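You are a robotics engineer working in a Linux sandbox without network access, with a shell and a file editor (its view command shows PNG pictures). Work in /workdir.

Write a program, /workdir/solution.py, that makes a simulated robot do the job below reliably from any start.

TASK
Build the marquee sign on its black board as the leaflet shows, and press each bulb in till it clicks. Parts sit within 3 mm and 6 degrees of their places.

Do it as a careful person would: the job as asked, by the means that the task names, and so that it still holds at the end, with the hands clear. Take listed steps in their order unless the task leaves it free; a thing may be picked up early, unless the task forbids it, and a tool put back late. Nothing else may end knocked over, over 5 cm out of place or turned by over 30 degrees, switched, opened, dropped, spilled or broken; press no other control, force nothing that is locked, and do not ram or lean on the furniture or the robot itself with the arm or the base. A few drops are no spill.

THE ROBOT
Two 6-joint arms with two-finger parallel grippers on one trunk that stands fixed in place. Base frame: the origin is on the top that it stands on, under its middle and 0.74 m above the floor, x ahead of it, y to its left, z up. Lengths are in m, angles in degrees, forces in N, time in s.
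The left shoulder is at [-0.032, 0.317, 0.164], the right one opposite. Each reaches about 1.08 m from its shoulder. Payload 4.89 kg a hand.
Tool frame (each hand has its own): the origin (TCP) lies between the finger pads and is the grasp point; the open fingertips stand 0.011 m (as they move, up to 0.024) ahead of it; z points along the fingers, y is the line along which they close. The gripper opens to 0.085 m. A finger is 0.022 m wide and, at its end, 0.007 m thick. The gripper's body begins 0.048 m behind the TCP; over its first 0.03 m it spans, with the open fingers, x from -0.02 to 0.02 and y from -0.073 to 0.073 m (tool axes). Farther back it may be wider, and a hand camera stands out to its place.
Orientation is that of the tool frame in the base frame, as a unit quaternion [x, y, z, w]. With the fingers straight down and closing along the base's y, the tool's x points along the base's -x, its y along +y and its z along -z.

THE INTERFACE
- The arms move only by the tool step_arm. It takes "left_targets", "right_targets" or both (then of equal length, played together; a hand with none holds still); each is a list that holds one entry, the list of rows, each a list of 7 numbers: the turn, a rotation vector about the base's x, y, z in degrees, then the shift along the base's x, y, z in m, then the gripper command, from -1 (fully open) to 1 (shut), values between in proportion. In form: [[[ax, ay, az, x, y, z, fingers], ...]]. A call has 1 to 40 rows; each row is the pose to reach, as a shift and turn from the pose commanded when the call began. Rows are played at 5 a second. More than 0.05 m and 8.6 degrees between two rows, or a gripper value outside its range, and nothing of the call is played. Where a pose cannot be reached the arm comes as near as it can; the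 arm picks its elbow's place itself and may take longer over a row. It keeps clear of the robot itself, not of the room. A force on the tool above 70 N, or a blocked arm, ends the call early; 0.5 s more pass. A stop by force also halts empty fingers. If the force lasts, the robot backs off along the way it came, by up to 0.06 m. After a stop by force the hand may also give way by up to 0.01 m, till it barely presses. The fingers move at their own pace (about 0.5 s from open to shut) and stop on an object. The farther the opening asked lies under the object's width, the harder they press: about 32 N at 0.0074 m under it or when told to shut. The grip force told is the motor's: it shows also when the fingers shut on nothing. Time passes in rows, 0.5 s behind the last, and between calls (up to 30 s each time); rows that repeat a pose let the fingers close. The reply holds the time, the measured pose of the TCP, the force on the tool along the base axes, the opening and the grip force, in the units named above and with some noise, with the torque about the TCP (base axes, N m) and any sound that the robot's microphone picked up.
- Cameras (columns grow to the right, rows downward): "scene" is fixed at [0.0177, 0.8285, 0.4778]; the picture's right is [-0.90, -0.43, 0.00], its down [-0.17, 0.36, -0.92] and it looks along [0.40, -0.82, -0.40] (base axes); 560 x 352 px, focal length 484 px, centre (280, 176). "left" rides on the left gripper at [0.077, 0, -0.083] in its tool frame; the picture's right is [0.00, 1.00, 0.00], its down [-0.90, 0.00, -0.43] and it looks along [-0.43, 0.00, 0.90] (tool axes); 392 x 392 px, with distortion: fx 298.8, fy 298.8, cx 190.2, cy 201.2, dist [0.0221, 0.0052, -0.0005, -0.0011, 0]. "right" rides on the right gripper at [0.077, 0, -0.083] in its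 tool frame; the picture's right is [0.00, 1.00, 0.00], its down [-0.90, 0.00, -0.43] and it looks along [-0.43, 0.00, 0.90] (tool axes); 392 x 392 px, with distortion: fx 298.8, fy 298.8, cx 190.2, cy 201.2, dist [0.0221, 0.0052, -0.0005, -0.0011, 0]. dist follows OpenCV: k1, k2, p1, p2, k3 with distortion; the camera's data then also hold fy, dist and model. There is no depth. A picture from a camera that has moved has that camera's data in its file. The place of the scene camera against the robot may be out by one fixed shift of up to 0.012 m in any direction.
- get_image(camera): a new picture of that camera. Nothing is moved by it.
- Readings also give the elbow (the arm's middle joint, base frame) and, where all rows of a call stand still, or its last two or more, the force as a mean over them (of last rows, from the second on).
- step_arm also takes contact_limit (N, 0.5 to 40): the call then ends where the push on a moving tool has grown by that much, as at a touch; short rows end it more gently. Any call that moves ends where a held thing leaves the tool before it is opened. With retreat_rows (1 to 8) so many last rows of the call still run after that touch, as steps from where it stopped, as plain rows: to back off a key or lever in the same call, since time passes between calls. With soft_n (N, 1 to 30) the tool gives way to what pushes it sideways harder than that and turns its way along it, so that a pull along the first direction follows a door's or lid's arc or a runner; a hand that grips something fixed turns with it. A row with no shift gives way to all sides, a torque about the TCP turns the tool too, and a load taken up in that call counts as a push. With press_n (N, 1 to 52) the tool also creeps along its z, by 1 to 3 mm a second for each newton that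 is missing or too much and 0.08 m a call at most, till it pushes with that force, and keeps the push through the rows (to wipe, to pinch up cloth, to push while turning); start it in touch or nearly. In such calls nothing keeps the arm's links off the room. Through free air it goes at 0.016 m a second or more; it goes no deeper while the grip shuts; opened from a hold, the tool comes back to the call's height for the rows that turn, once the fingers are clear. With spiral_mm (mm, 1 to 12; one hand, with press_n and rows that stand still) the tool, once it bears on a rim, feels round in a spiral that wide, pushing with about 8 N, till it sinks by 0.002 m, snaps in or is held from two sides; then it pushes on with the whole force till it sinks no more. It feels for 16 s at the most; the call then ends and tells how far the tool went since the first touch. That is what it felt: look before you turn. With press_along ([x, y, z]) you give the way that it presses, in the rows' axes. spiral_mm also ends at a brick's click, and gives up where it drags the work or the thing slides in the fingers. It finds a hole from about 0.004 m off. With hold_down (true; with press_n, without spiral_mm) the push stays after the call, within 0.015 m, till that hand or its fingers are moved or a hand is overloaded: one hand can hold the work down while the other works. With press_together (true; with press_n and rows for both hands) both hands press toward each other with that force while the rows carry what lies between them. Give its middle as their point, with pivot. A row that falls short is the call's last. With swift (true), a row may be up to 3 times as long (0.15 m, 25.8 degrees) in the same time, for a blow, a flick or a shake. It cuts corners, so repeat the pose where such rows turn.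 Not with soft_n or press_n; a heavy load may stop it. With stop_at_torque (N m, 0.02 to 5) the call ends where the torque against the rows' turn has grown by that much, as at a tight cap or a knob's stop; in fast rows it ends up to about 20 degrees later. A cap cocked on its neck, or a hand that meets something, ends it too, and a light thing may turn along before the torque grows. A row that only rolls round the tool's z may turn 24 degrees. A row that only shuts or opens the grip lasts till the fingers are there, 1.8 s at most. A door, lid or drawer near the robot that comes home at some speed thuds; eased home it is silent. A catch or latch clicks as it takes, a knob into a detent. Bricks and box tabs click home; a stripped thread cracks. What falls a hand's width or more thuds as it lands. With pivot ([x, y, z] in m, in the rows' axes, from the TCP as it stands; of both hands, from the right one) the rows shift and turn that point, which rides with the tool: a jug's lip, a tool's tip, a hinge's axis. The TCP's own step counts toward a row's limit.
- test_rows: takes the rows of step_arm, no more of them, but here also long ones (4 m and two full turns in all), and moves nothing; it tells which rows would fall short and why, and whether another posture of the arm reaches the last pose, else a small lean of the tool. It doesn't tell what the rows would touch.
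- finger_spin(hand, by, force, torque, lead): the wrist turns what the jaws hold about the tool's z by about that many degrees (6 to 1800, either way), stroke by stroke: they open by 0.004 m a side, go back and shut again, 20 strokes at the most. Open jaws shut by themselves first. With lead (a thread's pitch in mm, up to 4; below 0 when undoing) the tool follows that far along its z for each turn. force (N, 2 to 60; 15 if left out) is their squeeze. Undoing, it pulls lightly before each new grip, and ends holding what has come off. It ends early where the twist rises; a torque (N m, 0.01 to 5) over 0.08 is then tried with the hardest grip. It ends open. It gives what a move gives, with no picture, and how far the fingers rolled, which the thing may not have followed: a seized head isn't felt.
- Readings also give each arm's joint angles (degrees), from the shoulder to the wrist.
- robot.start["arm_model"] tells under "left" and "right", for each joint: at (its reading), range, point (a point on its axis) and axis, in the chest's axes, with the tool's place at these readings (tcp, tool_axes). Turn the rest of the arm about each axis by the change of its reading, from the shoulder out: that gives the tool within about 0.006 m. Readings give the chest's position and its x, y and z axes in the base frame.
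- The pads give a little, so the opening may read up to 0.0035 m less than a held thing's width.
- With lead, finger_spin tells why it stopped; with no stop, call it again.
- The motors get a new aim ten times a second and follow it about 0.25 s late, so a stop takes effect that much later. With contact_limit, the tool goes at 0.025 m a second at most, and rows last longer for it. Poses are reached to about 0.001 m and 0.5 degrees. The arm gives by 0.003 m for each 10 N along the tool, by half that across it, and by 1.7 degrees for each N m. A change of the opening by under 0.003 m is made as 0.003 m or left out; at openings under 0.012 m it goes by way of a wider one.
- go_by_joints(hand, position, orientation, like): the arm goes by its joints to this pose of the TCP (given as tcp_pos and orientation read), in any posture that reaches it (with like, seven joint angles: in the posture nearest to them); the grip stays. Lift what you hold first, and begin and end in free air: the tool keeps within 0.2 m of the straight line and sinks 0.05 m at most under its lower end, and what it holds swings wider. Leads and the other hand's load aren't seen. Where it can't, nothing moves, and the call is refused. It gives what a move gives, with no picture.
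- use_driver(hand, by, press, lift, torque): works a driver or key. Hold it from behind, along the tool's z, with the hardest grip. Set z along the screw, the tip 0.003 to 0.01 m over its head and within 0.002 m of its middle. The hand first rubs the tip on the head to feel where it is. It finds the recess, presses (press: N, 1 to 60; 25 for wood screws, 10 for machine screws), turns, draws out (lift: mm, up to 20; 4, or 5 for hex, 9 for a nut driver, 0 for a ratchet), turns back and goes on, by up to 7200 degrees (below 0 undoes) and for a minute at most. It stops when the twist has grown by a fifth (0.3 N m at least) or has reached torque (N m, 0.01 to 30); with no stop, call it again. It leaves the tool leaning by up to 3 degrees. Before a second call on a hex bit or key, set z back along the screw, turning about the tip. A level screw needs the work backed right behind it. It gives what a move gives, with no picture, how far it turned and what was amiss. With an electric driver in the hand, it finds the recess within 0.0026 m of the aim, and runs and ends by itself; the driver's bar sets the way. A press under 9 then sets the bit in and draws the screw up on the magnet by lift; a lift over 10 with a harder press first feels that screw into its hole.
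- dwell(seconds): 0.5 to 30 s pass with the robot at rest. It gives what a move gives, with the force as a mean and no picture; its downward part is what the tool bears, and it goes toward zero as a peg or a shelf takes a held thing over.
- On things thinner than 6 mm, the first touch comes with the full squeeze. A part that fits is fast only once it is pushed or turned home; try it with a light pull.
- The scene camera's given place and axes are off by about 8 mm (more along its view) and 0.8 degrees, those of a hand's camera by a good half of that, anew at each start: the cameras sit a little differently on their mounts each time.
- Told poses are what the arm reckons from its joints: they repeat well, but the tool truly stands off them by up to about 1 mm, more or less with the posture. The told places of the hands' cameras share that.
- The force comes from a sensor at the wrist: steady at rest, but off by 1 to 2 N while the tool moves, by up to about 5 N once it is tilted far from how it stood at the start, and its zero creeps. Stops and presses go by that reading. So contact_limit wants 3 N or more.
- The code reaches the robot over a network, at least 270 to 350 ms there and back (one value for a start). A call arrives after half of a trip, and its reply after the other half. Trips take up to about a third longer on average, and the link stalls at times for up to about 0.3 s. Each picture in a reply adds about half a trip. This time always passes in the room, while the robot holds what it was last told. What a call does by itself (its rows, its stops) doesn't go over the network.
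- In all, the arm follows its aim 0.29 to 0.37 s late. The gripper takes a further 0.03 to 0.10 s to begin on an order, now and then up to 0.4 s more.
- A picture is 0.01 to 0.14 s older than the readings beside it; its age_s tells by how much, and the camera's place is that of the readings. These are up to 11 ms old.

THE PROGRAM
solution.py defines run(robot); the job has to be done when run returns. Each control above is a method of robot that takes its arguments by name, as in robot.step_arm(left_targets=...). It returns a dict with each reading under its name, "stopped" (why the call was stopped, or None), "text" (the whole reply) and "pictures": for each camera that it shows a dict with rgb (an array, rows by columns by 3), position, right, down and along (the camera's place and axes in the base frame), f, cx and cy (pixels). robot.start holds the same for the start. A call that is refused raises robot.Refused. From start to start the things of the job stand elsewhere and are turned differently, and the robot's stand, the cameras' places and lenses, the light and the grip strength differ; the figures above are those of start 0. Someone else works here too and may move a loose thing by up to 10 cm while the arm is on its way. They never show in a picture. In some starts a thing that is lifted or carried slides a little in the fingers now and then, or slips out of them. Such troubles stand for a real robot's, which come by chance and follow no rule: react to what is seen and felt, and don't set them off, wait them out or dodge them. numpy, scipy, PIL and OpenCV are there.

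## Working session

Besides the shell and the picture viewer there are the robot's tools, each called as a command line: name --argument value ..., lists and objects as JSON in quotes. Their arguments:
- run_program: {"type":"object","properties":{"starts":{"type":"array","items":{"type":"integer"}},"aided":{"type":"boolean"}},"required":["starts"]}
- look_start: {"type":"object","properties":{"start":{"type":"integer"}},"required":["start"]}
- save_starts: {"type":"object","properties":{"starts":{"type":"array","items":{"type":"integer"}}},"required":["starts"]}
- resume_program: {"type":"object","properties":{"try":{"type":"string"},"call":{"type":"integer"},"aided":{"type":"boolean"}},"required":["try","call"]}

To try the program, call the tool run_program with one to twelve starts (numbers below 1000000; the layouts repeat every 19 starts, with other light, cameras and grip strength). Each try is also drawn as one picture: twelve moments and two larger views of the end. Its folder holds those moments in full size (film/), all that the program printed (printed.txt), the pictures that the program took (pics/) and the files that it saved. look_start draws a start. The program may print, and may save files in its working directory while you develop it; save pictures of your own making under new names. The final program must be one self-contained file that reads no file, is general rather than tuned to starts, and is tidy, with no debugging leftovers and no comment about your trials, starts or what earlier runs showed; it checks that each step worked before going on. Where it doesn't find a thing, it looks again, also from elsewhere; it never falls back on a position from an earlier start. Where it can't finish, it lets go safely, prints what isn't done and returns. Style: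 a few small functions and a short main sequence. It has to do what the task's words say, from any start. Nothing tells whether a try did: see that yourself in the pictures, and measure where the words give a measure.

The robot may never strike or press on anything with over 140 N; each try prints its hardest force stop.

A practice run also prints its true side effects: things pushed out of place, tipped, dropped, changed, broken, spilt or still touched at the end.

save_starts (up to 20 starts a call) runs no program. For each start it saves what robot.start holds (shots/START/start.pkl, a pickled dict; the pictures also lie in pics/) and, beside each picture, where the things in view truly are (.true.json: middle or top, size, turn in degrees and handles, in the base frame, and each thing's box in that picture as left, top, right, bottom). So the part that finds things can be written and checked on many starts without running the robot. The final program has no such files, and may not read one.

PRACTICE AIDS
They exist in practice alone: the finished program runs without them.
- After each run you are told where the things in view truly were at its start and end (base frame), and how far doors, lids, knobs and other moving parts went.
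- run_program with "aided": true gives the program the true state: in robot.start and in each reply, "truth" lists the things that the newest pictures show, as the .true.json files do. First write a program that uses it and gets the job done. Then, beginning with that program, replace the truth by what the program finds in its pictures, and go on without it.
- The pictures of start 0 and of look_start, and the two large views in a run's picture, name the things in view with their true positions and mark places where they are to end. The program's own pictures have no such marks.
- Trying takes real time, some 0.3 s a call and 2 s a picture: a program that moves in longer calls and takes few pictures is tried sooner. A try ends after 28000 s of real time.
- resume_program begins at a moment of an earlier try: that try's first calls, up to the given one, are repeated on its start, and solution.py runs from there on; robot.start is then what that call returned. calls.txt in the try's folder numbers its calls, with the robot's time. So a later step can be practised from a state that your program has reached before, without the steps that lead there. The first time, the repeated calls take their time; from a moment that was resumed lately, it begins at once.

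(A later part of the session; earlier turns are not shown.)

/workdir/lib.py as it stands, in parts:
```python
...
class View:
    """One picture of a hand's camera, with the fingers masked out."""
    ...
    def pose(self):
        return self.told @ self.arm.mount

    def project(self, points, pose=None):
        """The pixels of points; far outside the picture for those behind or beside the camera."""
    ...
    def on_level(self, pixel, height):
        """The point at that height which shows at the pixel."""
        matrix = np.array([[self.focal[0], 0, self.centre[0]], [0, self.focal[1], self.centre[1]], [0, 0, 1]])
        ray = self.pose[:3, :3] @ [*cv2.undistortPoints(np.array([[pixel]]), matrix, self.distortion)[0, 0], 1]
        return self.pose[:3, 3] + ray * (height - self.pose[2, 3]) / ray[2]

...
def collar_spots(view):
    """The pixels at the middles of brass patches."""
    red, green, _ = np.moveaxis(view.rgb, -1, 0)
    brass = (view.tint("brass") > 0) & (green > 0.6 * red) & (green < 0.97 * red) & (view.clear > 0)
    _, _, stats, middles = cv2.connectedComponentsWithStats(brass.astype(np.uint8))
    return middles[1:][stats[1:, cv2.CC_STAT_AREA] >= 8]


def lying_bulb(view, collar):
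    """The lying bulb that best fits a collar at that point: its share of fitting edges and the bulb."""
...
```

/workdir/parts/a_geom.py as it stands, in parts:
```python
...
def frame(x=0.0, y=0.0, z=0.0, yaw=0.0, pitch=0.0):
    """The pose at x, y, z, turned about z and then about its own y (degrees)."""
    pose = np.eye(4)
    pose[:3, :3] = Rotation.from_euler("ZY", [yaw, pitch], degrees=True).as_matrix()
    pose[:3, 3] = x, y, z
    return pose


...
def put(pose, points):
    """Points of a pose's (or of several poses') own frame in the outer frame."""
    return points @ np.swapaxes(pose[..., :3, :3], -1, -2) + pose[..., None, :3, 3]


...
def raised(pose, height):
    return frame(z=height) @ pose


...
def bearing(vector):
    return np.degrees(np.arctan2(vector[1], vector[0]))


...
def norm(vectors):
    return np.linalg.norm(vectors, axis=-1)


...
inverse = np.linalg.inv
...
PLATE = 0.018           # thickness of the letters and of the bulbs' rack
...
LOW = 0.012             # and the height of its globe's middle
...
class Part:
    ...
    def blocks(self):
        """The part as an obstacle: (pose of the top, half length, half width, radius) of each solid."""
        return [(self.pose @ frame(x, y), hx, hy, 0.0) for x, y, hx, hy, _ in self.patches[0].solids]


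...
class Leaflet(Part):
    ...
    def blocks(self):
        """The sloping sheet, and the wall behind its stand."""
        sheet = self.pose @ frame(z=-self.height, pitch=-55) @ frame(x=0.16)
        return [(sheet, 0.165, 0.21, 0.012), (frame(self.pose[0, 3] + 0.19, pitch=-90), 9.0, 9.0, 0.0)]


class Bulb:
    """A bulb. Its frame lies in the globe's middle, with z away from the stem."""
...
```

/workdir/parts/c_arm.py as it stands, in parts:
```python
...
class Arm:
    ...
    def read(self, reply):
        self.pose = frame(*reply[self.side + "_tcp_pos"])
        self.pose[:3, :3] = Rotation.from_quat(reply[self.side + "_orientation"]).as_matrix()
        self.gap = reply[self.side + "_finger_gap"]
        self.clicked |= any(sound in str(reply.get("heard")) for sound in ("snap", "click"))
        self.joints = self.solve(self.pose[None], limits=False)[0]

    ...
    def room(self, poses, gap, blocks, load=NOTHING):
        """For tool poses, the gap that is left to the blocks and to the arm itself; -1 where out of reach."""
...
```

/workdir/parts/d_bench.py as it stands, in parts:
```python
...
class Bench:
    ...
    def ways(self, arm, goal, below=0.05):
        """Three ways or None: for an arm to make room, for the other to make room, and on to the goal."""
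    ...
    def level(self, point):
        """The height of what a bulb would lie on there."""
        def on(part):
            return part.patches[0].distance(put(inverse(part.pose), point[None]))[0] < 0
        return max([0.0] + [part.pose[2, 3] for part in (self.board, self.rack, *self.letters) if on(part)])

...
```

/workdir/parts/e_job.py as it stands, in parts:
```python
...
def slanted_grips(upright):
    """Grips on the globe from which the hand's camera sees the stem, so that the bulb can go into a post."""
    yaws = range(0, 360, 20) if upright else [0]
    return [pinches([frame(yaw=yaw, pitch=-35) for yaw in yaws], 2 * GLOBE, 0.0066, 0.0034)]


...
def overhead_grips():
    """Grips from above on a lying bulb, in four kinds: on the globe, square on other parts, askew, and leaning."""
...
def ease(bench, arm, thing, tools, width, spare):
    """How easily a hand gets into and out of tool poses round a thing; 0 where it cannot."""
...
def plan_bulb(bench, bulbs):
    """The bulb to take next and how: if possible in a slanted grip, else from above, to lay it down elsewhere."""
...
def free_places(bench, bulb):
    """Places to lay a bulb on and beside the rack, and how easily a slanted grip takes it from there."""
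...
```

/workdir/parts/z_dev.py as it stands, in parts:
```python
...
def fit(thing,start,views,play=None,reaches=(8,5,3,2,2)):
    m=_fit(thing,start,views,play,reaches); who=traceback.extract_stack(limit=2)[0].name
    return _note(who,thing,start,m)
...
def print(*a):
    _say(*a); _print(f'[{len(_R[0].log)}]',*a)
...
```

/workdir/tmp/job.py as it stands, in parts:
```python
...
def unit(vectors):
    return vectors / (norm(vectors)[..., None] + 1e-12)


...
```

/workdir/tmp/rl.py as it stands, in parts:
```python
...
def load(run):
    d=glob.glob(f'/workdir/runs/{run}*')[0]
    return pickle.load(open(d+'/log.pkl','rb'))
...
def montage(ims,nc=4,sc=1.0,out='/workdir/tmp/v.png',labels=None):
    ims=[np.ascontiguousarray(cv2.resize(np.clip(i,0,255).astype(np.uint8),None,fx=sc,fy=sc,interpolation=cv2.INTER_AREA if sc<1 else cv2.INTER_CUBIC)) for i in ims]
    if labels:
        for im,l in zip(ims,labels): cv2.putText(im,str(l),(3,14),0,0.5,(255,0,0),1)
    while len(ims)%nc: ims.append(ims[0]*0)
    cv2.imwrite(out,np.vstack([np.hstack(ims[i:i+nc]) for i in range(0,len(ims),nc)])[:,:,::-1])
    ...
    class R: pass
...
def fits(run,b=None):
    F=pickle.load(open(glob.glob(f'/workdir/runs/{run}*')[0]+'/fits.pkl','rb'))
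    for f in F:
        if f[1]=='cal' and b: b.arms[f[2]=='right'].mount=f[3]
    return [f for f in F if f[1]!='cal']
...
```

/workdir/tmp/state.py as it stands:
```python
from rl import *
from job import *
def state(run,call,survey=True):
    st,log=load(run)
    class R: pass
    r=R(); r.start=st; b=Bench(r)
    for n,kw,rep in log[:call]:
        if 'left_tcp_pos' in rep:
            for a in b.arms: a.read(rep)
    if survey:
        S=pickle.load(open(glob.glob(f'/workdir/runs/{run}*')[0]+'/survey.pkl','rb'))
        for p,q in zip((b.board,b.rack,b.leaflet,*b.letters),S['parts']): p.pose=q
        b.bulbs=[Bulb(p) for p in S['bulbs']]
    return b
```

```bash
cd /workdir/tmp; cat calls.py; python3 calls.py 014_start100 94 105 2>&1 | cut -c1-330; python3 - <<'E'
from rl import *
st,log=load('014_start100')
for i in (97,98,103): print(i+1,log[i][2]['text'][:900].replace('\n',' | ')); print()
for i in (94,106):
    print([t for t in log[i][2]['truth'] if 'bulb' in str(t.get('name',t))][:2])
E
```

```text
from rl import *
st,log=load(sys.argv[1])
for i in range(int(sys.argv[2]),min(int(sys.argv[3]),len(log))):
    n,kw,rep=log[i]
    if n=='get_image':
        print(i,'pic',kw['camera'], [(t['name'][8:14],t['centre'],t['yaw'],t['tilt']) for t in (rep.get('truth') or []) if len(sys.argv)>4 and sys.argv[4] in t['name']]); continue
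    s='left' if 'left_targets' in kw else 'right'; rows=kw.get(s+'_targets',[[[0]*7]])[0]
    print(i,s,len(rows),np.round(rows[-1],4),{k:v for k,v in kw.items() if 'targets' not in k},'->',rep['time'],rep[s+'_tcp_pos'],'F',rep[s+'_contact_force'],'M',rep[s+'_moment'],'gap',rep[s+'_finger_gap'],rep[s+'_grip_force'],rep.get('stopped') or '',rep.get('heard') or '')
94 pic left []
95 left 7 [-0.1017 -0.1544  0.1402 -0.0008 -0.0009 -0.015   1.    ] {'contact_limit': 4} -> 259.5 [0.3861, -0.0043, 0.0778] F [1.9, -0.7, -0.6] M [0.18, 0.09, 0.11] gap 0.0252 29.0 stopped in row 6 (left hand): the force on the tool changed by as much as was asked; the commanded pose now lies on the row's line, as far along as t
96 left 9 [0. 0. 0. 0. 0. 0. 1.] {'press_n': 12, 'press_along': [0, 0, -1]} -> 262.2 [0.3857, -0.005, 0.0726] F [-0.3, 2.9, 13.2] M [0.4, 0.13, 0.17] gap 0.0252 28.9  
97 left 9 [0. 0. 0. 0. 0. 0. 1.] {'press_n': 19, 'press_along': [0, 0, -1]} -> 265.0 [0.3857, -0.0057, 0.072] F [-0.4, 1.2, 20.1] M [0.4, 0.08, 0.15] gap 0.0252 29.4  
98 left 9 [0. 0. 0. 0. 0. 0. 1.] {'press_n': 26, 'press_along': [0, 0, -1]} -> 267.7 [0.387, -0.0071, 0.0702] F [2.1, 0.1, 26.8] M [0.46, -0.12, 0.09] gap 0.0248 28.6  
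99 left 4 [0.     0.     0.     0.     0.     0.     0.1812] {} -> 270.1 [0.3869, -0.0071, 0.0701] F [1.2, -1.0, -0.6] M [0.14, 0.1, 0.09] gap 0.0352 0.1  
100 left 2 [ 0.      0.      0.     -0.0114 -0.0172  0.0283  0.1812] {} -> 271.4 [0.3743, -0.0223, 0.0885] F [1.3, -1.1, -1.5] M [0.23, 0.07, 0.12] gap 0.0352 0.2  
101 left 9 [-32.277   15.3366  14.0638   0.0193   0.0295   0.043    1.    ] {} -> 274.4 [0.3933, 0.0072, 0.1316] F [0.4, -0.4, -0.5] M [0.06, 0.03, -0.01] gap 0.0 21.9  
102 left 16 [ 0.1832  0.1377  0.1223  0.0003 -0.     -0.0431  1.    ] {'contact_limit': 4} -> 277.9 [0.3943, 0.0072, 0.0976] F [0.5, -0.8, 0.6] M [0.11, 0.03, -0.01] gap 0.0 21.8 stopped in row 14 (left hand): the force on the tool changed by as much as was asked; the commanded pose now lies on the row's line, as far along as th
103 left 9 [0. 0. 0. 0. 0. 0. 1.] {'press_n': 30, 'press_along': [0, 0, -1]} -> 280.6 [0.3961, 0.0053, 0.0961] F [-0.3, -0.3, 29.6] M [0.05, 0.07, -0.01] gap 0.0 19.4  
104 left 2 [ 0.2748  0.2066  0.1223 -0.0025  0.0019  0.0354  1.    ] {} -> 281.9 [0.3915, 0.0094, 0.1186] F [0.1, -0.3, -0.5] M [0.05, 0.01, -0.02] gap 0.0 22.1  
98 time: 265.0 | left_tcp_pos: [0.3857, -0.0057, 0.072] | left_orientation: [-0.472, 0.826, 0.142, 0.275] | left_contact_force: [-0.4, 1.2, 20.1] | left_mean force: [-0.88, 2.31, 18.05] | left_moment: [0.4, 0.08, 0.15] | left_finger_gap: 0.0252 | left_grip_force: 29.4 | left_joint angles: [52.6, 26.3, 0.0, 104.1, 116.6, 123.6, 116.2] | left_elbow: [0.1691, 0.2661, 0.5449] | right_tcp_pos: [-0.0011, -0.8683, 0.3287] | right_orientation: [0.842, 0.54, 0.0, -0.002] | right_contact_force: [-0.2, 0.5, -0.3] | right_mean force: [-0.27, 0.42, -0.17] | right_moment: [-0.06, -0.02, 0.01] | right_finger_gap: 0.0852 | right_grip_force: 0.0 | right_joint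 angles: [-114.9, -7.9, 0.0, 99.9, 91.9, 90.2, -0.2] | right_elbow: [0.0911, -0.3701, 0.5849] | left joints allow a turn about the tool's z of: [290.0, -60.0] | chest position: [0.0002, 0.0001, 0.1639] | chest axes: [[1.0, 0.0, 0.0003], [0.0, 1.0, 0.0], [-0.0003, 0.0, 1.0]]

99 time: 267.7 | left_tcp_pos: [0.387, -0.0071, 0.0702] | left_orientation: [-0.472, 0.825, 0.14, 0.278] | left_contact_force: [2.1, 0.1, 26.8] | left_mean force: [1.08, 0.38, 24.28] | left_moment: [0.46, -0.12, 0.09] | left_finger_gap: 0.0248 | left_grip_force: 28.6 | left_joint angles: [52.7, 26.6, 0.0, 104.0, 117.1, 123.9, 116.3] | left_elbow: [0.17, 0.2641, 0.5438] | right_tcp_pos: [-0.0011, -0.8683, 0.3287] | right_orientation: [0.842, 0.54, 0.0, -0.002] | right_contact_force: [-0.4, 0.4, -0.1] | right_mean force: [-0.28, 0.42, -0.19] | right_moment: [-0.05, -0.05, 0.01] | right_finger_gap: 0.0852 | right_grip_force: 0.0 | right_joint angles: [-114.9, -7.9, 0.0, 99.9, 91.9, 90.2, -0.2] | right_elbow: [0.0911, -0.3701, 0.5849] | left joints allow a turn about the tool's z of: [290.0, -60.0] | chest position: [0.0002, 0.0001, 0.1639] | chest axes: [[1.0, 0.0, 0.0004], [0.0, 1.0, 0.0], [-0.0004, 0.0, 1.0]]

104 time: 280.6 | left_tcp_pos: [0.3961, 0.0053, 0.0961] | left_orientation: [-0.6, 0.8, -0.003, 0.0] | left_contact_force: [-0.3, -0.3, 29.6] | left_mean force: [-0.38, -0.26, 25.06] | left_moment: [0.05, 0.07, -0.01] | left_finger_gap: 0.0 | left_grip_force: 19.4 | left_joint angles: [36.3, 14.2, 0.0, 113.3, 127.9, 89.9, 110.1] | left_elbow: [0.1401, 0.3529, 0.5761] | right_tcp_pos: [-0.0011, -0.8683, 0.3287] | right_orientation: [0.842, 0.54, 0.0, -0.002] | right_contact_force: [-0.2, 0.5, -0.2] | right_mean force: [-0.31, 0.45, -0.25] | right_moment: [-0.05, -0.02, 0.01] | right_finger_gap: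 0.0852 | right_grip_force: 0.0 | right_joint angles: [-114.9, -7.9, 0.0, 99.9, 91.9, 90.2, -0.2] | right_elbow: [0.0911, -0.3701, 0.5849] | left joints allow a turn about the tool's z of: [280.0, -60.0] | chest position: [0.0002, 0.0001, 0.1639] | chest axes: [[1.0, 0.0, 0.0004], [0.0, 1.0, 0.0], [-0.0004, 0.0, 1.0]]

[{'name': 'globe bulb', 'centre': [0.394, 0.006, 0.066], 'size': [0.026, 0.024, 0.043], 'yaw': -72.0, 'tilt': 0, 'foot_top_z': [0.045, 0.088]}, {'name': 'globe bulb', 'centre': [0.211, -0.146, 0.011], 'size': [0.026, 0.024, 0.043], 'yaw': 126.0, 'tilt': 82, 'foot_top_z': [-0.004, 0.026]}]
[{'name': 'globe bulb', 'centre': [0.394, 0.006, 0.052], 'size': [0.026, 0.024, 0.043], 'yaw': -73.0, 'tilt': 3, 'foot_top_z': [0.03, 0.074]}, {'name': 'globe bulb', 'centre': [0.211, -0.146, 0.011], 'size': [0.026, 0.024, 0.043], 'yaw': 126.0, 'tilt': 82, 'foot_top_z': [-0.004, 0.026]}]
```

View /workdir/runs/014_start100/film.png

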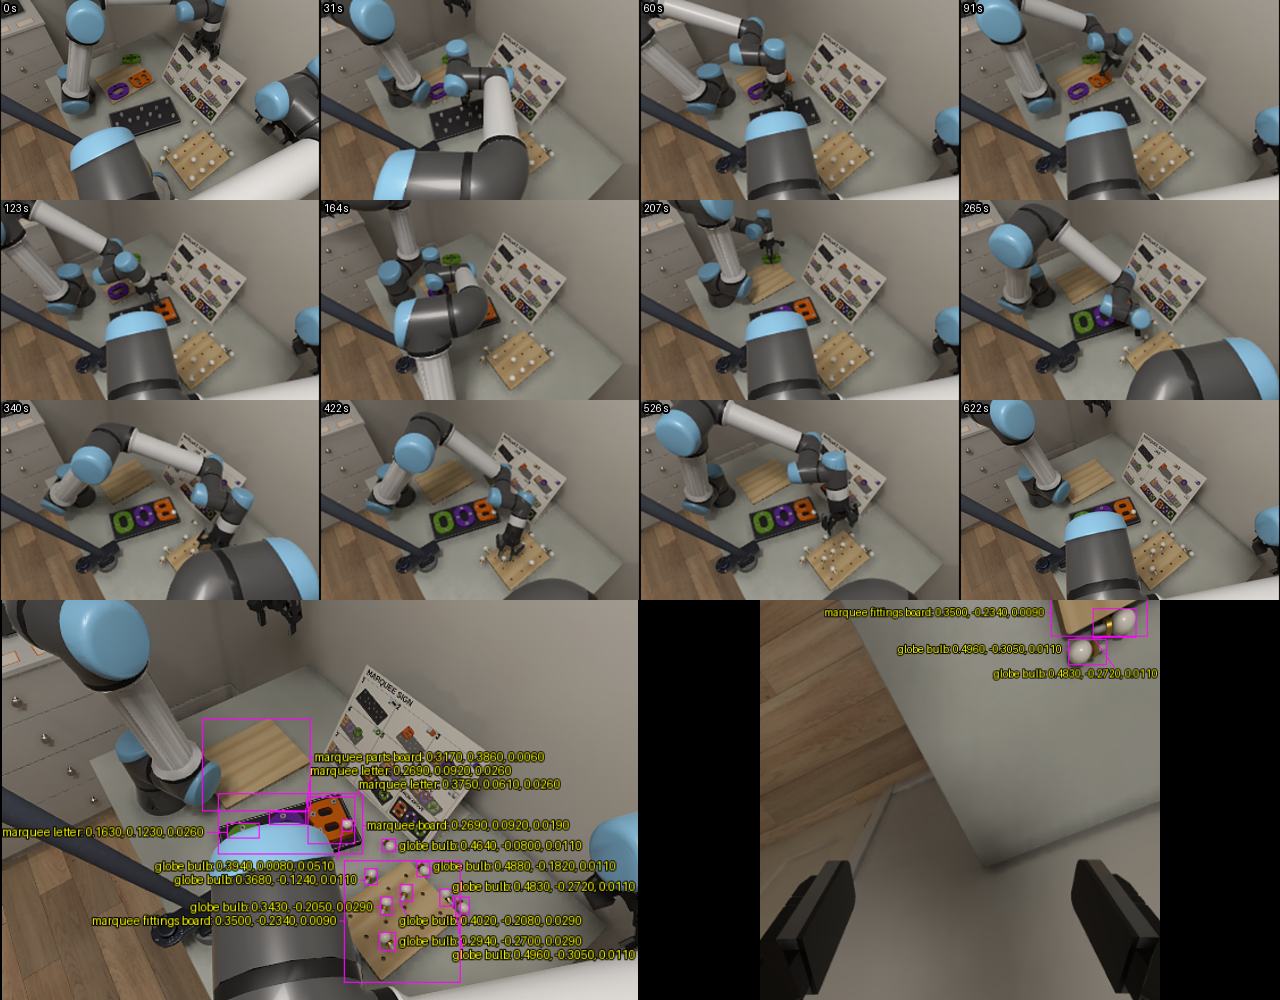

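```bash
cd /workdir/tmp; cat > drift.py <<'E'
from rl import *
from job import *
for run in sys.argv[1:]:
    st,log=load(run); seq=[]; print(run)
    last={}
    for i,(n,kw,rep) in enumerate(log):
        if n!='step_arm': continue
        s='left' if 'left_targets' in kw else 'right'
        p=np.array(rep[s+'_tcp_pos']); R=Rotation.from_quat(rep[s+'_orientation']).as_matrix(); F=np.array(rep[s+'_contact_force'])
        if 'press_n' in kw and abs(R[2,2]+0.82)<0.06:
            if not seq: seq.append((0,last[s][0],last[s][1],''))
            seq.append((kw['press_n'],p,F,'*' if rep.get('heard') else '')); a=unit(R[:2,2]); M=np.array([a,[-a[1],a[0]]])
        elif seq:
            fin=seq[-1][1]
            print(i,s[0],' '.join(f"{f}{c}:({(M@(q-fin)[:2])[0]*1e3:.1f},{(M@(q-fin)[:2])[1]*1e3:.1f},{(q-fin)[2]*1e3:.1f})F({(M@(G-F)[:2])[0]:.0f},{(M@(G-F)[:2])[1]:.0f})" for f,q,G,c in seq)); seq=[]
        last[s]=(p,F)
E
python3 drift.py 014_start100 014_start102 014_start103 014_start104
```

```text
014_start100
99 l 0:(1.8,2.3,7.6)F(1,-0) 12:(1.0,2.2,2.4)F(2,3) 19:(0.5,1.9,1.8)F(1,3) 26:(0.0,0.0,0.0)F(1,-0)
014_start102
110 r 0:(0.8,-0.3,10.8)F(1,-1) 12:(0.2,-0.3,4.3)F(2,-4) 19*:(0.0,0.0,0.0)F(3,-6)
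129 r 0:(0.5,0.4,10.8)F(-0,-0) 12:(0.5,0.3,4.7)F(1,1) 19*:(0.0,0.0,0.0)F(3,2)
145 r 0:(-0.2,0.1,10.7)F(0,1) 12:(-0.1,-0.0,4.7)F(1,4) 19*:(0.0,0.0,0.0)F(0,4)
161 r 0:(0.2,0.5,9.6)F(0,0) 12:(0.1,0.2,4.8)F(1,3) 19*:(0.0,0.0,0.0)F(1,5)
177 r 0:(0.1,0.3,9.1)F(1,-1) 12:(-0.0,-0.1,4.8)F(0,3) 19*:(0.0,0.0,0.0)F(-0,5)
193 r 0:(0.3,0.3,10.8)F(-0,0) 12:(0.2,0.1,3.8)F(-1,3) 19*:(0.0,0.0,0.0)F(-0,4)
209 r 0:(0.4,0.0,11.4)F(0,-0) 12:(0.1,-0.2,4.7)F(0,2) 19*:(0.0,0.0,0.0)F(-0,4)
237 r 0:(0.1,0.3,10.8)F(-1,1) 12:(-0.1,0.2,4.8)F(-0,4) 19*:(0.0,0.0,0.0)F(1,5)
264 r 0:(0.4,-0.2,10.9)F(1,-2) 12:(-0.0,0.1,4.1)F(1,-6) 19*:(0.0,0.0,0.0)F(-1,-5)
292 r 0:(-0.2,-0.1,10.7)F(-3,-4) 12:(-0.5,-0.1,5.6)F(-2,-4) 19:(-1.0,-0.2,4.6)F(-3,-6) 26*:(0.0,0.0,0.0)F(-1,-5)
332 r 0:(0.2,-0.3,11.0)F(-0,1) 12:(-0.1,-0.3,4.3)F(-1,-3) 19*:(0.0,0.0,0.0)F(-0,-5)
359 r 0:(-0.4,-0.3,11.2)F(0,1) 12:(-0.2,-0.1,4.2)F(-1,2) 19*:(0.0,0.0,0.0)F(-1,3)
014_start103
102 l 0:(-0.1,0.3,10.9)F(1,1) 12:(-0.3,0.3,5.5)F(-1,2) 19:(-0.3,0.3,4.1)F(-1,4) 26*:(0.0,0.0,0.0)F(3,6)
119 r 0:(-0.6,-0.4,9.4)F(-0,1) 12:(-0.8,-0.3,4.6)F(-1,0) 19*:(0.0,0.0,0.0)F(1,-1)
135 r 0:(0.2,0.3,9.7)F(0,2) 12:(-0.1,0.0,4.8)F(-0,3) 19*:(0.0,0.0,0.0)F(1,4)
151 r 0:(0.3,0.1,10.6)F(-0,-0) 12:(0.2,0.0,5.4)F(1,1) 19*:(0.0,0.0,0.0)F(2,4)
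167 r 0:(0.4,-0.0,9.1)F(1,0) 12:(0.0,0.0,5.0)F(1,2) 19*:(0.0,0.0,0.0)F(1,4)
184 r 0:(0.1,0.4,11.8)F(0,0) 12:(-0.1,0.3,5.6)F(0,1) 19:(-0.1,0.4,4.2)F(1,3) 26*:(0.0,0.0,0.0)F(2,5)
200 r 0:(0.5,0.3,10.7)F(-1,1) 12:(0.1,0.2,5.5)F(-0,2) 19*:(0.0,0.0,0.0)F(0,3)
216 r 0:(0.4,0.2,10.0)F(0,0) 12:(0.4,-0.1,5.0)F(-1,2) 19*:(0.0,0.0,0.0)F(-1,4)
232 r 0:(-0.1,0.2,10.4)F(1,-1) 12:(-0.2,0.1,5.0)F(-1,0) 19*:(0.0,0.0,0.0)F(-2,2)
259 r 0:(0.2,-0.1,10.4)F(-0,-0) 12:(-0.1,0.1,4.2)F(-0,-4) 19*:(0.0,0.0,0.0)F(-2,-5)
287 r 0:(-0.0,0.3,11.0)F(0,1) 12:(-0.0,0.1,4.9)F(-0,2) 19*:(0.0,0.0,0.0)F(-1,4)
316 r 0:(0.0,0.1,9.6)F(1,-1) 12:(0.0,0.0,4.7)F(0,2) 19*:(0.0,0.0,0.0)F(0,4)
014_start104
137 r 0:(0.0,-0.9,0.4)F(0,-2) 12:(0.0,0.0,0.0)F(1,-4)
141 r 0:(0.8,0.5,10.7)F(-0,0) 12:(0.7,0.2,4.6)F(-1,0) 19*:(0.0,0.0,0.0)F(1,-3)
159 r 0:(0.7,-0.2,10.3)F(0,-0) 12:(-0.2,-0.2,4.5)F(1,-1) 19*:(0.0,0.0,0.0)F(2,-2)
176 r 0:(0.1,0.3,9.3)F(-1,0) 12:(-0.0,0.3,4.7)F(-1,2) 19*:(0.0,0.0,0.0)F(-1,4)
195 l 0:(1.1,0.1,9.8)F(0,-0) 12:(0.5,0.2,4.6)F(2,0) 19*:(0.0,0.0,0.0)F(1,1)
215 r 0:(1.1,-0.3,8.5)F(1,-1) 12:(0.3,-0.4,4.3)F(2,-1) 19*:(0.0,0.0,0.0)F(2,-2)
242 r 0:(-0.4,0.0,8.1)F(-2,1) 12:(-0.1,0.1,4.7)F(-1,3) 19*:(0.0,0.0,0.0)F(-1,4)
283 r 0:(-0.3,-0.3,7.8)F(1,-0) 12:(-0.5,-0.1,4.6)F(-1,1) 19*:(0.0,0.0,0.0)F(-1,0)
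310 r 0:(0.4,0.1,7.4)F(-0,-0) 12:(0.3,0.0,4.8)F(-1,2) 19*:(0.0,0.0,0.0)F(-1,3)
337 r 0:(-0.3,-0.2,8.1)F(-0,1) 12:(-0.7,0.0,4.2)F(-2,-3) 19*:(0.0,0.0,0.0)F(2,-3)
364 r 0:(-0.7,-0.1,9.3)F(1,-1) 12:(-0.9,-0.1,4.4)F(-1,-2) 19*:(0.0,0.0,0.0)F(-0,-2)
395 l 0:(0.5,0.5,8.8)F(-1,-1) 12:(0.1,0.4,5.1)F(1,1) 19*:(0.0,0.0,0.0)F(1,3)
```

```bash
cd /workdir; cut -c1-170 runs/014_start101/trace.txt | head -42; echo; grep -n -B12 -A8 "Trouble: the bulb does not" runs/014_start104/trace.txt | cut -c1-170 | head -48
```

```text
[8] find board [0.3026 0.0415 0.017 ] [167.9   0.    0. ]
[8] find leaflet [0.512 0.099 0.041] [0. 0. 0.]
[17] cal right [ 0.0021  0.0013 -0.0128] [-0.2 -0.  -0.1] board [0.3001 0.0432 0.017 ] [166.8   0.    0. ]
[26] cal left [ 0.002  -0.0033  0.0043] [0.5 0.1 0.1] board [0.3    0.0448 0.017 ] [167.4   0.    0. ]
[26] find leaflet [0.506 0.099 0.041] [0. 0. 0.]
[26] find rack [ 0.3507 -0.2355  0.018 ] [-0.3  0.   0. ]
[26] find orange letter [0.3982 0.3429 0.0307] [94.5  1.5  0.4]
[26] find purple letter [0.2184 0.4343 0.0266] [-159.6   -0.7   -0.3]
[26] find green letter [0.4209 0.5008 0.0259] [-83.6   2.2   0.2]
[26] survey bulbs 7 upright 3
[28]    track orange letter share 0.69 n 218 moved [-0.1  0.  -1.8] [ 0.3 -0.4  0.2]
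[28] take orange letter left ease 0.0057 w 0.0250 sp 0.012 at [0.3982 0.3429 0.0289] [94.7  1.3 -0. ] known 7
[30]    take orange letter share 0.02 n 161 moved [ 0.1 -0.  -0. ] [ 0.1  0.2 -0. ]
[30] Trouble: the orange letter is no longer where it was.
[30] recover 
[32]    track board share 0.87 n 633 moved [-0.5  0.1  0.2] [-0.  0. -0.]
[34]    track rack share 0.99 n 206 moved [-0.4  2.1  0.3] [-0.   0.   0.5]
[36]    track orange letter share 0.04 n 218 moved [1.7 2.1 3.1] [-0.3  0.1 -1.5]
[38] find orange letter [0.3543 0.3907 0.0304] [92.8  1.  -0.8]
[40]    track orange letter share 0.75 n 218 moved [ 0.3  0.3 -1.6] [0.2 1.1 0. ]
[40] take orange letter left ease 0.0057 w 0.0250 sp 0.012 at [0.3546 0.3909 0.0288] [92.9  0.8  0.2] known 10
[42]    take orange letter share 0.81 n 161 moved [ 0.1 -0.3  0.2] [ 0.9  0.3 -0.1]
[47]    bring orange letter share 0.63 n 114 moved [0.1 0.2 0.1] [ 0.5 -0.2  0.2]
[47]    bring board share 0.84 n 58 moved [ 0.3 -0.8  0.1] [ 0.2 -0.  -0. ]
[49]    bring orange letter share 0.62 n 114 moved [-0.2 -0.1  0.2] [0.1 0.1 0. ]
[49]    bring board share 0.78 n 45 moved [ 0.2 -0.9  0.1] [ 0.1 -0.   0.1]
[50] let_go [0.4071 0.0202 0.0342] [167.7  -0.   -0.2] gap 0.0248
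[54]    track orange letter share 0.60 n 218 moved [0.1 0.6 1.9] [-1.7  0.8 -0.4]
[54]    track board share 0.98 n 423 moved [ 0.2 -0.8  0. ] [ 0. -0. -0.]
[56]    track purple letter share 0.91 n 191 moved [ 1.5 -0.4  1.6] [ 0.6 -0.7 -0.2]
[56] Trouble: no hand can take the purple letter.
[56] recover 
[58]    track board share 0.92 n 582 moved [-0.   0.6  0. ] [ 0. -0. -0.]
[60]    track rack share 0.97 n 191 moved [ 0.5 -1.8 -0.4] [-0.  -0.  -0.5]
[63]    track purple letter share 1.00 n 191 moved [ 0.9 -1.1 -0.5] [-0.3 -0.3 -0.5]
[63] Trouble: no hand can take the purple letter.
[63] recover 
[65]    track board share 0.99 n 631 moved [ 0.4 -1.6 -0.4] [ 0.  -0.  -0.5]
[67]    track rack share 0.99 n 206 moved [-0.3  0.1 -0.4] [-0.  0.  0.]
[69]    track purple letter share 0.95 n 191 moved [-1.2  1.2  0.5] [ 0.3 -0.1  0.5]
[69] take purple letter right ease 0.0046 w 0.0290 sp 0.012 at [0.2197 0.434  0.0282] [-159.9    0.6   -0.5] known 12
[72] Trouble: there is no free way.

35-[79]    bring board share 0.85 n 40 moved [-1.  -0.   0.2] [ 0.   0.1 -0.5]
36-[81]    bring green letter share 0.84 n 113 moved [ 0.2 -0.3 -0. ] [ 0.1  0.  -0.1]
37-[81]    bring board share 0.82 n 34 moved [-0.7  0.  -0.9] [ 0.   0.1 -0.4]
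38-[82] let_go [0.3772 0.1546 0.0338] [12.3  0.1  0.1] gap 0.0288
39-[86]    track green letter share 0.98 n 191 moved [ 0.  -0.7 -1.2] [ 0.7 -1.4  0.1]
40-[86]    track board share 1.00 n 399 moved [-0.8  0.1 -0.1] [ 0.  -0.  -0.6]
41-[86] set_bulb 0
42-[88]    track rack share 0.98 n 132 moved [ 0.6  1.3 -0.6] [0. 0. 0.]
43-[88] take bulb left ease 0.0054 w 0.0256 sp 0.012 at [ 0.4377 -0.1263  0.036 ] [-0.3  0.   0. ] known 12
44-[90]    take bulb share 0.84 n 62 moved [-0.2  0.  -0.1] [0.1 0.3 0. ]
45-[95]    bring bulb share 0.00 n 0 moved [0. 0. 0.] [0. 0. 0.]
46-[95]    bring board share 0.76 n 125 moved [-0.3 -1.  -0.3] [0.  0.1 0.1]
47:[95] Trouble: the bulb does not show in the hand as it should.
48-[95] recover 
49-[96] lay_down left
50-[98] let_go [ 0.293  -0.1548  0.0306] [87.6 82.  -2.1] gap 0.0253
51-[102]    track board share 1.00 n 604 moved [ 0.3 -0.2  0.1] [ 0. -0.  0.]
52-[104]    track rack share 1.00 n 200 moved [ 0.2 -0.2 -0.4] [0. 0. 0.]
53-[104] set_bulb 0
54-[106]    track rack share 0.99 n 120 moved [-0.2 -0.3 -0.6] [-0. -0. -0.]
55-[106] take bulb left ease 0.0054 w 0.0256 sp 0.012 at [ 0.2637 -0.1841  0.036 ] [-0.2  0.   0. ] known 12
56-[109]    take bulb share 0.96 n 62 moved [-0.2  0.1 -0.2] [0.1 0.2 0. ]
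57-[114]    bring bulb share 0.00 n 0 moved [0. 0. 0.] [0. 0. 0.]
58-[114]    bring board share 0.74 n 125 moved [-0.4 -0.7 -0.4] [0.1 0.1 0.1]
59:[114] Trouble: the bulb does not show in the hand as it should.
60-[114] recover 
61-[115] lay_down left
62-[117] let_go [ 0.3507 -0.1558  0.0303] [87.4 82.3 -2.4] gap 0.025
63-[121]    track board share 1.00 n 602 moved [ 0.  -0.1  0.1] [ 0. -0. -0.]
64-[123]    track rack share 1.00 n 206 moved [ 0.8  0.  -0.3] [0.  0.  0.6]
65-[123] set_bulb 0
66-[125]    track rack share 0.99 n 160 moved [ 0.2  0.4 -0.5] [0. 0. 0.]
67-[125] take bulb right ease 0.0027 w 0.0256 sp 0.006 at [ 0.3229 -0.1842  0.036 ] [0.4 0.  0. ] known 12
```

View /workdir/runs/014_start101/film.png

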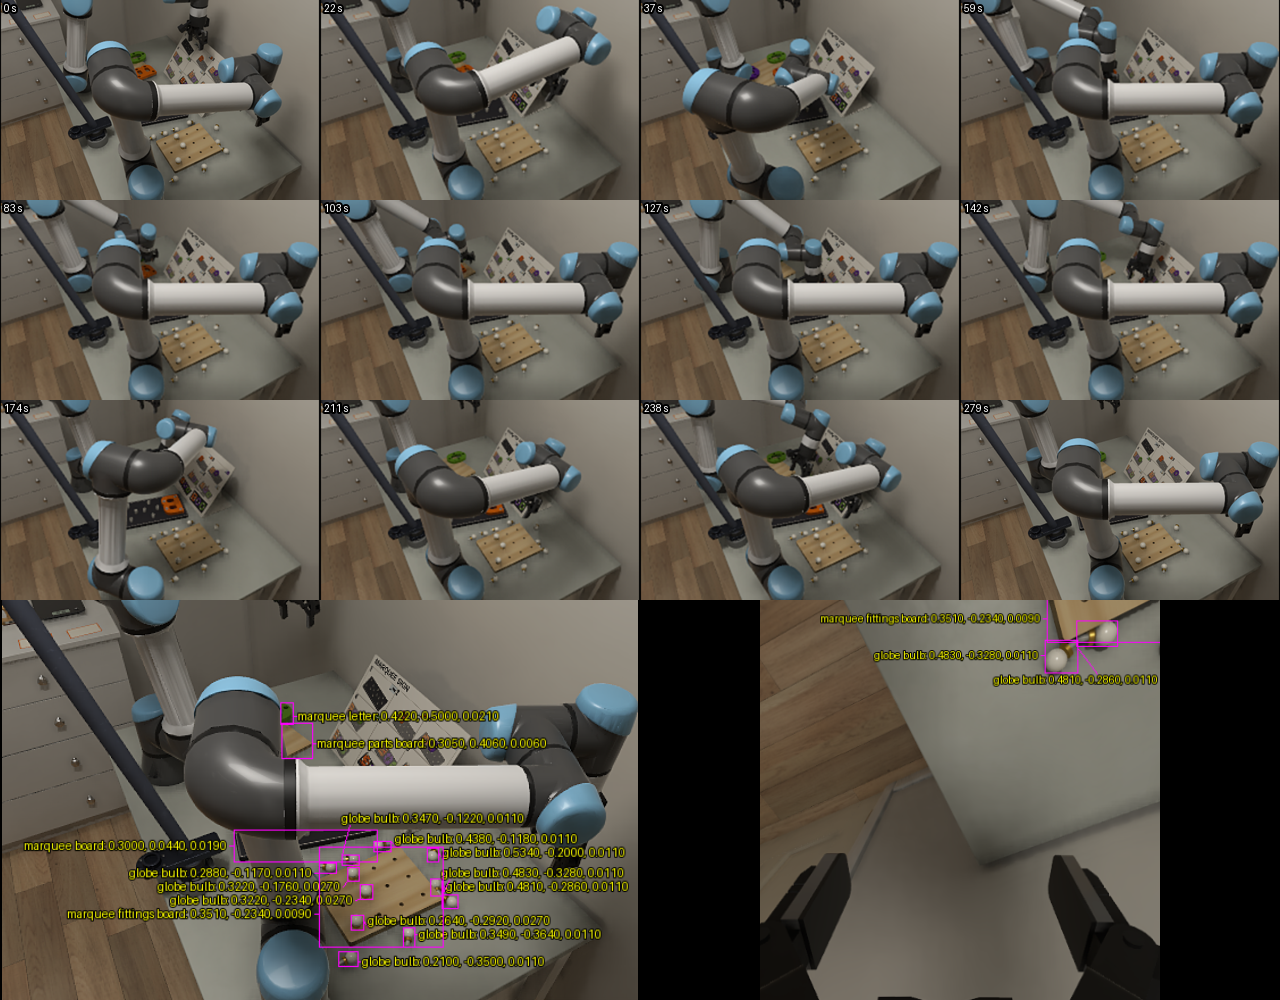

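```bash
cd /workdir/tmp; grep -B8 -A3 "Trouble: the board is no" ../runs/014_start104/trace.txt | cut -c1-170; grep -m1 -A12 "set_bulb 11" ../runs/014_start105/trace.txt | cut -c1-170; grep "find leaflet" ../runs/014_start105/trace.txt; cat > dbg2.py <<'E'
from state import *
np.set_printoptions(precision=3,suppress=True,linewidth=160)
b=state('014_start104',417); L,R=b.arms
for a in b.arms: print(a.side,a.pose[:3,3],np.degrees(a.joints),a.gap)
for l in b.letters: l.pose=b.board.pose@l.homes[0]
b.mounted=list(b.letters); b.board.filled=list(range(11))
A=L if L.gap<0.04 else R
(g,w),=slanted_grips(False)
A.thing=Bulb(frame(0.4,-0.2,0.03,0,82)); A.held=inverse(g[0]); b.bulbs=[A.thing]; A.opening=0
pl,e=free_places(b,A.thing); print(len(pl),(e>0).sum())
tools=pl@inverse(A.held); ee=ease(b,A,A.thing,tools,A.gap,0.01); print((ee>0).sum(),ee.max())
for i in np.argsort(-ee)[:3]: print(pl[i][:3,3], b.ways(A,raised(tools[i],0.05)) is not None)
print(A.room(A.pose[None],A.gap,b.blocks(),A.load))
b=state('014_start105',333); L,R=b.arms
print([u.pose[:3,3] for u in b.bulbs if not u.upright])
E
python3 dbg2.py; python3 rl.py 014_start105 303 333 1 4
```

```text
[401]    take bulb share 0.79 n 70 moved [0.2 0.1 0.1] [ 0.1  0.  -0.4]
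[404] lay_down left
[406] let_go [ 0.2924 -0.1555  0.0299] [61.2 81.9  1.5] gap 0.0429
[410]    track rack share 1.00 n 123 moved [ 0.1  0.4 -0.7] [ 0.  -0.   0.1]
[410] take bulb left ease 0.0046 w 0.0256 sp 0.012 at [ 0.2922 -0.1561  0.0301] [59.7 82.   0. ] known 1
[412]    take bulb share 0.93 n 72 moved [-0.   0.1 -0.1] [ 0.1 -0.1  0.3]
[417]    bring bulb share 0.94 n 51 moved [ 0.  -0.8 -0.9] [-0.2  0.3 -0. ]
[417]    bring board share 0.11 n 119 moved [-0.2 -0.2 -1.4] [-0.  -0.   0.1]
[417] Trouble: the board is no longer where it was.
[417] recover 
[418] lay_down left
[418] Trouble: there is no room to put the bulb.
[305] set_bulb 11
[307]    track rack share 1.00 n 202 moved [ 0.3  0.  -0.2] [ 0.   0.  -0.1]
[309]    track rack share 1.00 n 180 moved [-0.3 -0.3 -0.1] [-0.  0. -0.]
[311]    track rack share 1.00 n 97 moved [ 0.7  0.6 -0. ] [ 0. -0.  0.]
[313]    track rack share 0.95 n 79 moved [-4.8 -0.8  0.1] [-0.  -0.   0.1]
[315]    track rack share 1.00 n 71 moved [ 3.7  0.2 -0. ] [0. 0. 0.]
[317]    track rack share 1.00 n 66 moved [ 0.8 -0.1 -0. ] [ 0.   0.  -0.1]
[319]    track rack share 1.00 n 34 moved [-0.   0.5  0. ] [-0.  0. -0.]
[321]    track rack share 1.00 n 20 moved [-1.4 -0.1  0. ] [-0.  -0.   0.2]
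[323]    track rack share 0.00 n 0 moved [0. 0. 0.] [0. 0. 0.]
[325]    track rack share 0.00 n 0 moved [0. 0. 0.] [0. 0. 0.]
[329]    track rack share 0.00 n 0 moved [0. 0. 0.] [0. 0. 0.]
[331]    track rack share 0.00 n 0 moved [0. 0. 0.] [0. 0. 0.]
[8] find leaflet [0.509 0.066 0.041] [0. 0. 0.]
[26] find leaflet [0.512 0.069 0.041] [0. 0. 0.]
left [0.418 0.154 0.117] [ 25.881  19.702 100.103 123.015 -12.261 161.773] 0.0253
right [-0.001 -0.869  0.33 ] [-114.935   -8.106  100.109   89.745   -0.026   -0.282] 0.0851
154 117
79 0.003900025470593517
[ 0.351 -0.045  0.012] True
[ 0.18  -0.184  0.012] True
[ 0.292 -0.156  0.03 ] True
[0.039]
[array([ 0.293, -0.131,  0.012]), array([ 0.308, -0.376,  0.012]), array([ 0.361, -0.123,  0.012]), array([ 0.487, -0.168,  0.012]), array([ 0.521, -0.261,  0.012]), array([ 0.464, -0.116,  0.012])]Traceback (most recent call last):
  File "/workdir/tmp/rl.py", line 18, in <module>
    P=P[a:b]; montage([p['rgb'] for _,_,p in P],int(sys.argv[5]),float(sys.argv[4]),labels=[f'{a+k}:c{i}{c[0]}' for k,(i,c,_) in enumerate(P)])
              ~~~~~~~^^^^^^^^^^^^^^^^^^^^^^^^^^^^^^^^^^^^^^^^^^^^^^^^^^^^^^^^^^^^^^^^^^^^^^^^^^^^^^^^^^^^^^^^^^^^^^^^^^^^^^^^^^^^^^^^^^^^^^^^^^
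  File "/workdir/tmp/rl.py", line 15, in montage
    cv2.imwrite(out,np.vstack([np.hstack(ims[i:i+nc]) for i in range(0,len(ims),nc)])[:,:,::-1])
                    ~~~~~~~~~^^^^^^^^^^^^^^^^^^^^^^^^^^^^^^^^^^^^^^^^^^^^^^^^^^^^^^^^
    return _nx.concatenate(arrs, 0, dtype=dtype, casting=casting)
           ~~~~~~~~~~~~~~~^^^^^^^^^^^^^^^^^^^^^^^^^^^^^^^^^^^^^^^
ValueError: need at least one array to concatenate
```

View /workdir/tmp/v.png

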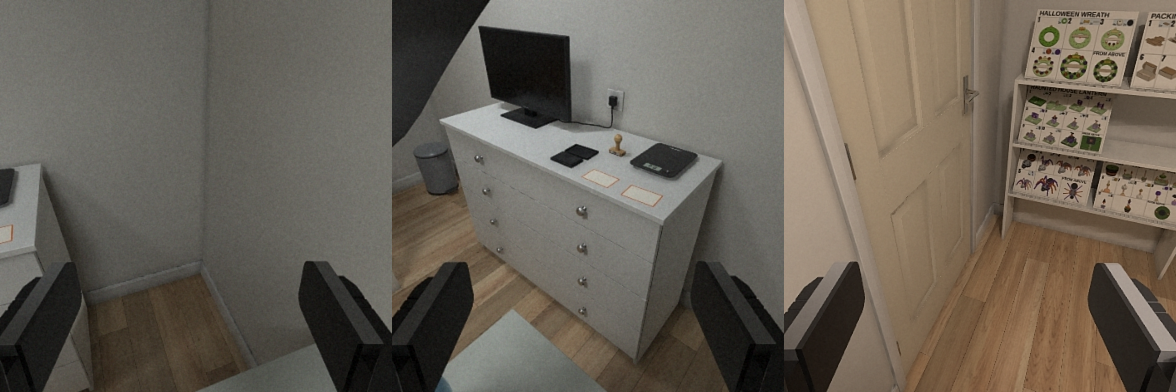

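```bash
cd /workdir/tmp; cat rl.py | head -20; cat > dbg3.py <<'E'
from state import *
np.set_printoptions(precision=4,suppress=True,linewidth=160)
b=state('014_start105',307); L,R=b.arms
for l in b.letters: l.pose=b.board.pose@l.homes[0]
b.mounted=list(b.letters); b.board.filled=list(range(11))
u=[u for u in b.bulbs if norm(u.pose[:2,3]-(0.487,-0.168))<0.01]; b.bulbs=u
print(u[0].pose, plan_bulb(b,u))
st,log=load('014_start105')
F=[f for f in pickle.load(open('../runs/014_start105/fits.pkl','rb')) if f[1]=='cal']
for f in F: (L if f[2]=='left' else R).mount=f[3]
ims=[]
for i in range(305,316):
    n,kw,rep=log[i]
    if n=='step_arm':
        for a in b.arms: a.read(rep)
    else:
        a=L if kw['camera']=='left' else R
        v=View(rep['pictures'][a.side],a); ims.append(rep['pictures'][a.side]['rgb'])
        px=v.project(u[0].pose[:3,3][None])[0]
        sp=collar_spots(v); print(i,a.side,px,sp.round().tolist(), fit(u[0],u[0].pose,[v],reaches=(3,2))[1:])
        for p in sp:
            pt=v.on_level(p,0.01)
            if norm(pt-u[0].pose[:3,3])<0.04: print('   ',pt,b.level(v.on_level(p,PLATE+0.011)),lying_bulb(v,v.on_level(p,b.level(v.on_level(p,PLATE+0.011))+LOW-0.002))[0])
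montage(ims[:3],3,1)
E
python3 dbg3.py
```

```text
"""helpers for reading logs"""
import sys,pickle,time,glob,json; sys.path.insert(0,'/workdir')
import numpy as np, cv2
np.set_printoptions(precision=4,suppress=True,linewidth=170)
def load(run):
    d=glob.glob(f'/workdir/runs/{run}*')[0]
    return pickle.load(open(d+'/log.pkl','rb'))
def pics(log):
    return [(i,kw['camera'],rep['pictures'][kw['camera']]) for i,(n,kw,rep) in enumerate(log) if n=='get_image']
def montage(ims,nc=4,sc=1.0,out='/workdir/tmp/v.png',labels=None):
    ims=[np.ascontiguousarray(cv2.resize(np.clip(i,0,255).astype(np.uint8),None,fx=sc,fy=sc,interpolation=cv2.INTER_AREA if sc<1 else cv2.INTER_CUBIC)) for i in ims]
    if labels:
        for im,l in zip(ims,labels): cv2.putText(im,str(l),(3,14),0,0.5,(255,0,0),1)
    while len(ims)%nc: ims.append(ims[0]*0)
    cv2.imwrite(out,np.vstack([np.hstack(ims[i:i+nc]) for i in range(0,len(ims),nc)])[:,:,::-1])
if __name__=='__main__':
    st,log=load(sys.argv[1]); P=pics(log); a,b=int(sys.argv[2]),int(sys.argv[3])
    P=P[a:b]; montage([p['rgb'] for _,_,p in P],int(sys.argv[5]),float(sys.argv[4]),labels=[f'{a+k}:c{i}{c[0]}' for k,(i,c,_) in enumerate(P)])
def views(run,lib=None):
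    import lib as L
[[-0.0604  0.901  -0.4296  0.4872]
 [-0.1254 -0.4338 -0.8922 -0.1683]
 [-0.9903  0.      0.1392  0.0123]
 [ 0.      0.      0.      1.    ]] None
306 right [104.329  316.2951] [[236.0, 101.0], [265.0, 151.0], [294.0, 203.0], [106.0, 334.0]] (np.float64(0.8190456684857319), 72)
    [ 0.4958 -0.1513  0.01  ] 0.0 0.8251525528131433
308 right [162.1765 360.3719] [[294.0, 144.0], [322.0, 195.0], [274.0, 225.0], [351.0, 245.0], [252.0, 303.0], [163.0, 379.0]] (np.float64(0.8709677419354839), 62)
    [ 0.4964 -0.1506  0.01  ] 0.0 0.4629363525970065
310 right [-51.8371 312.9584] [[81.0, 93.0], [29.0, 122.0], [108.0, 143.0]] (np.float64(0.0), 0)
312 right [246.9413 167.2433] [[335.0, 23.0], [345.0, 85.0], [286.0, 93.0], [353.0, 141.0], [296.0, 150.0], [242.0, 181.0]] (np.float64(0.8571428571428571), 70)
    [ 0.4945 -0.1549  0.01  ] 0.0 0.8571428571428571
314 right [190.6516 193.2371] [[228.0, 6.0], [327.0, 76.0], [242.0, 86.0], [243.0, 94.0], [338.0, 155.0], [258.0, 171.0], [183.0, 215.0]] (np.float64(0.9577464788732394), 71)
    [ 0.495  -0.1535  0.01  ] 0.0 0.971830985915493
```

View /workdir/tmp/v.png

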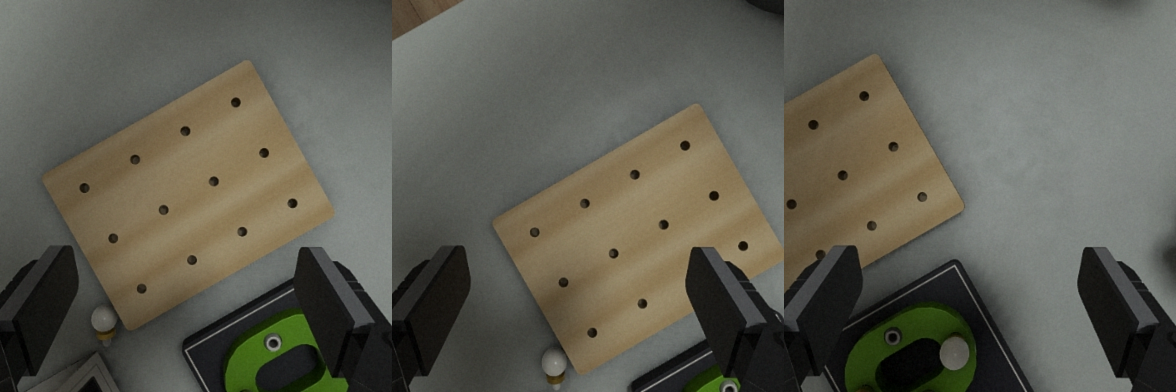

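```bash
cd /workdir/tmp; cat > dbg3.py <<'E'
from state import *
np.set_printoptions(precision=4,suppress=True,linewidth=160)
b=state('014_start105',307); L,R=b.arms
for l in b.letters: l.pose=b.board.pose@l.homes[0]
b.mounted=list(b.letters); b.board.filled=list(range(11))
u=[u for u in b.bulbs if norm(u.pose[:2,3]-(0.487,-0.168))<0.01]; b.bulbs=u; u=u[0]
B=b.blocks(but=u); print(b.rack.pose[:3,3], b.leaflet.pose[:3,3], b.leaflet.blocks()[0][0]@[-0.165,-0.21,0,1])
for k,kind in enumerate([slanted_grips(False)]+overhead_grips()):
    res=[]
    for poses,w in kind:
        T=u.pose@poses
        def rm(B): return np.array([R.room(T,w,B)]+[R.room(T@frame(z=-back),w+0.006,B) for back in (0,0.007,0.014,0.025,0.045)]).min(0)
        r=rm(B); rr=rm(b.rack.blocks()); rl=rm(b.leaflet.blocks())
        res+=[(round(r[i]*1e3,1),w,round(rr[i]*1e3,1),round(rl[i]*1e3,1),round(bearing(T[i][:2,1])),round(T[i][2,2],2)) for i in range(len(T))]
    res.sort(reverse=True); print(k,np.array(res[:4]))
st,log=load('014_start105')
F=[f for f in pickle.load(open('../runs/014_start105/fits.pkl','rb')) if f[1]=='cal']
for f in F: (L if f[2]=='left' else R).mount=f[3]
ims=[]
for i in range(305,316):
    n,kw,rep=log[i]
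    if n=='step_arm':
        for a in b.arms: a.read(rep)
    elif i in (312,314):
        a=R; v=View(rep['pictures'][a.side],a); im=cv2.resize(rep['pictures'][a.side]['rgb'],None,fx=1.5,fy=1.5)
        P=b.leaflet.blocks()[0][0]; q=v.project(put(P,np.array([(-0.165,-0.21,0),(-0.165,0,0),(-0.165,-0.21,0),(0,-0.21,0)])))*1.5
        cv2.polylines(im,[q.astype(np.int32)],False,(255,0,0)); ims.append(im)
montage(ims,2,1)
E
python3 dbg3.py
```

```text
[ 0.352  -0.2346  0.018 ] [0.512 0.069 0.041] [ 0.5091 -0.141  -0.0041  1.    ]
0 [[  0.       0.0256   0.      13.3    -26.      -0.68  ]]
1 [[  0.      0.025   0.     23.2   142.     -1.   ]
 [  0.      0.025   0.     21.1   130.     -1.   ]
 [  0.      0.025   0.     20.5   154.     -1.   ]
 [  0.      0.025   0.     20.5   -26.     -1.   ]]
2 [[  -5.1      0.043    0.      -5.1     70.      -1.   ]
 [  -5.1      0.043    0.      -5.1   -110.      -1.   ]
 [  -8.       0.043    0.      -8.      58.      -1.   ]
 [  -8.       0.043    0.      -8.    -122.      -1.   ]]
3 [[  1.2     0.036   5.3     1.2   106.     -1.   ]
 [  0.2     0.039   6.7     0.2    94.     -1.   ]
 [  0.      0.032   0.      7.7   106.     -1.   ]
 [  0.      0.031   0.      7.7   118.     -1.   ]]
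4 [[   0.       0.032    0.      14.1    106.      -0.77 ]
 [   0.       0.032    0.      11.9    106.      -0.91 ]
 [   0.       0.032    0.       0.2     22.      -0.77 ]
 [   0.       0.032    0.       0.2   -158.      -0.77 ]]
```

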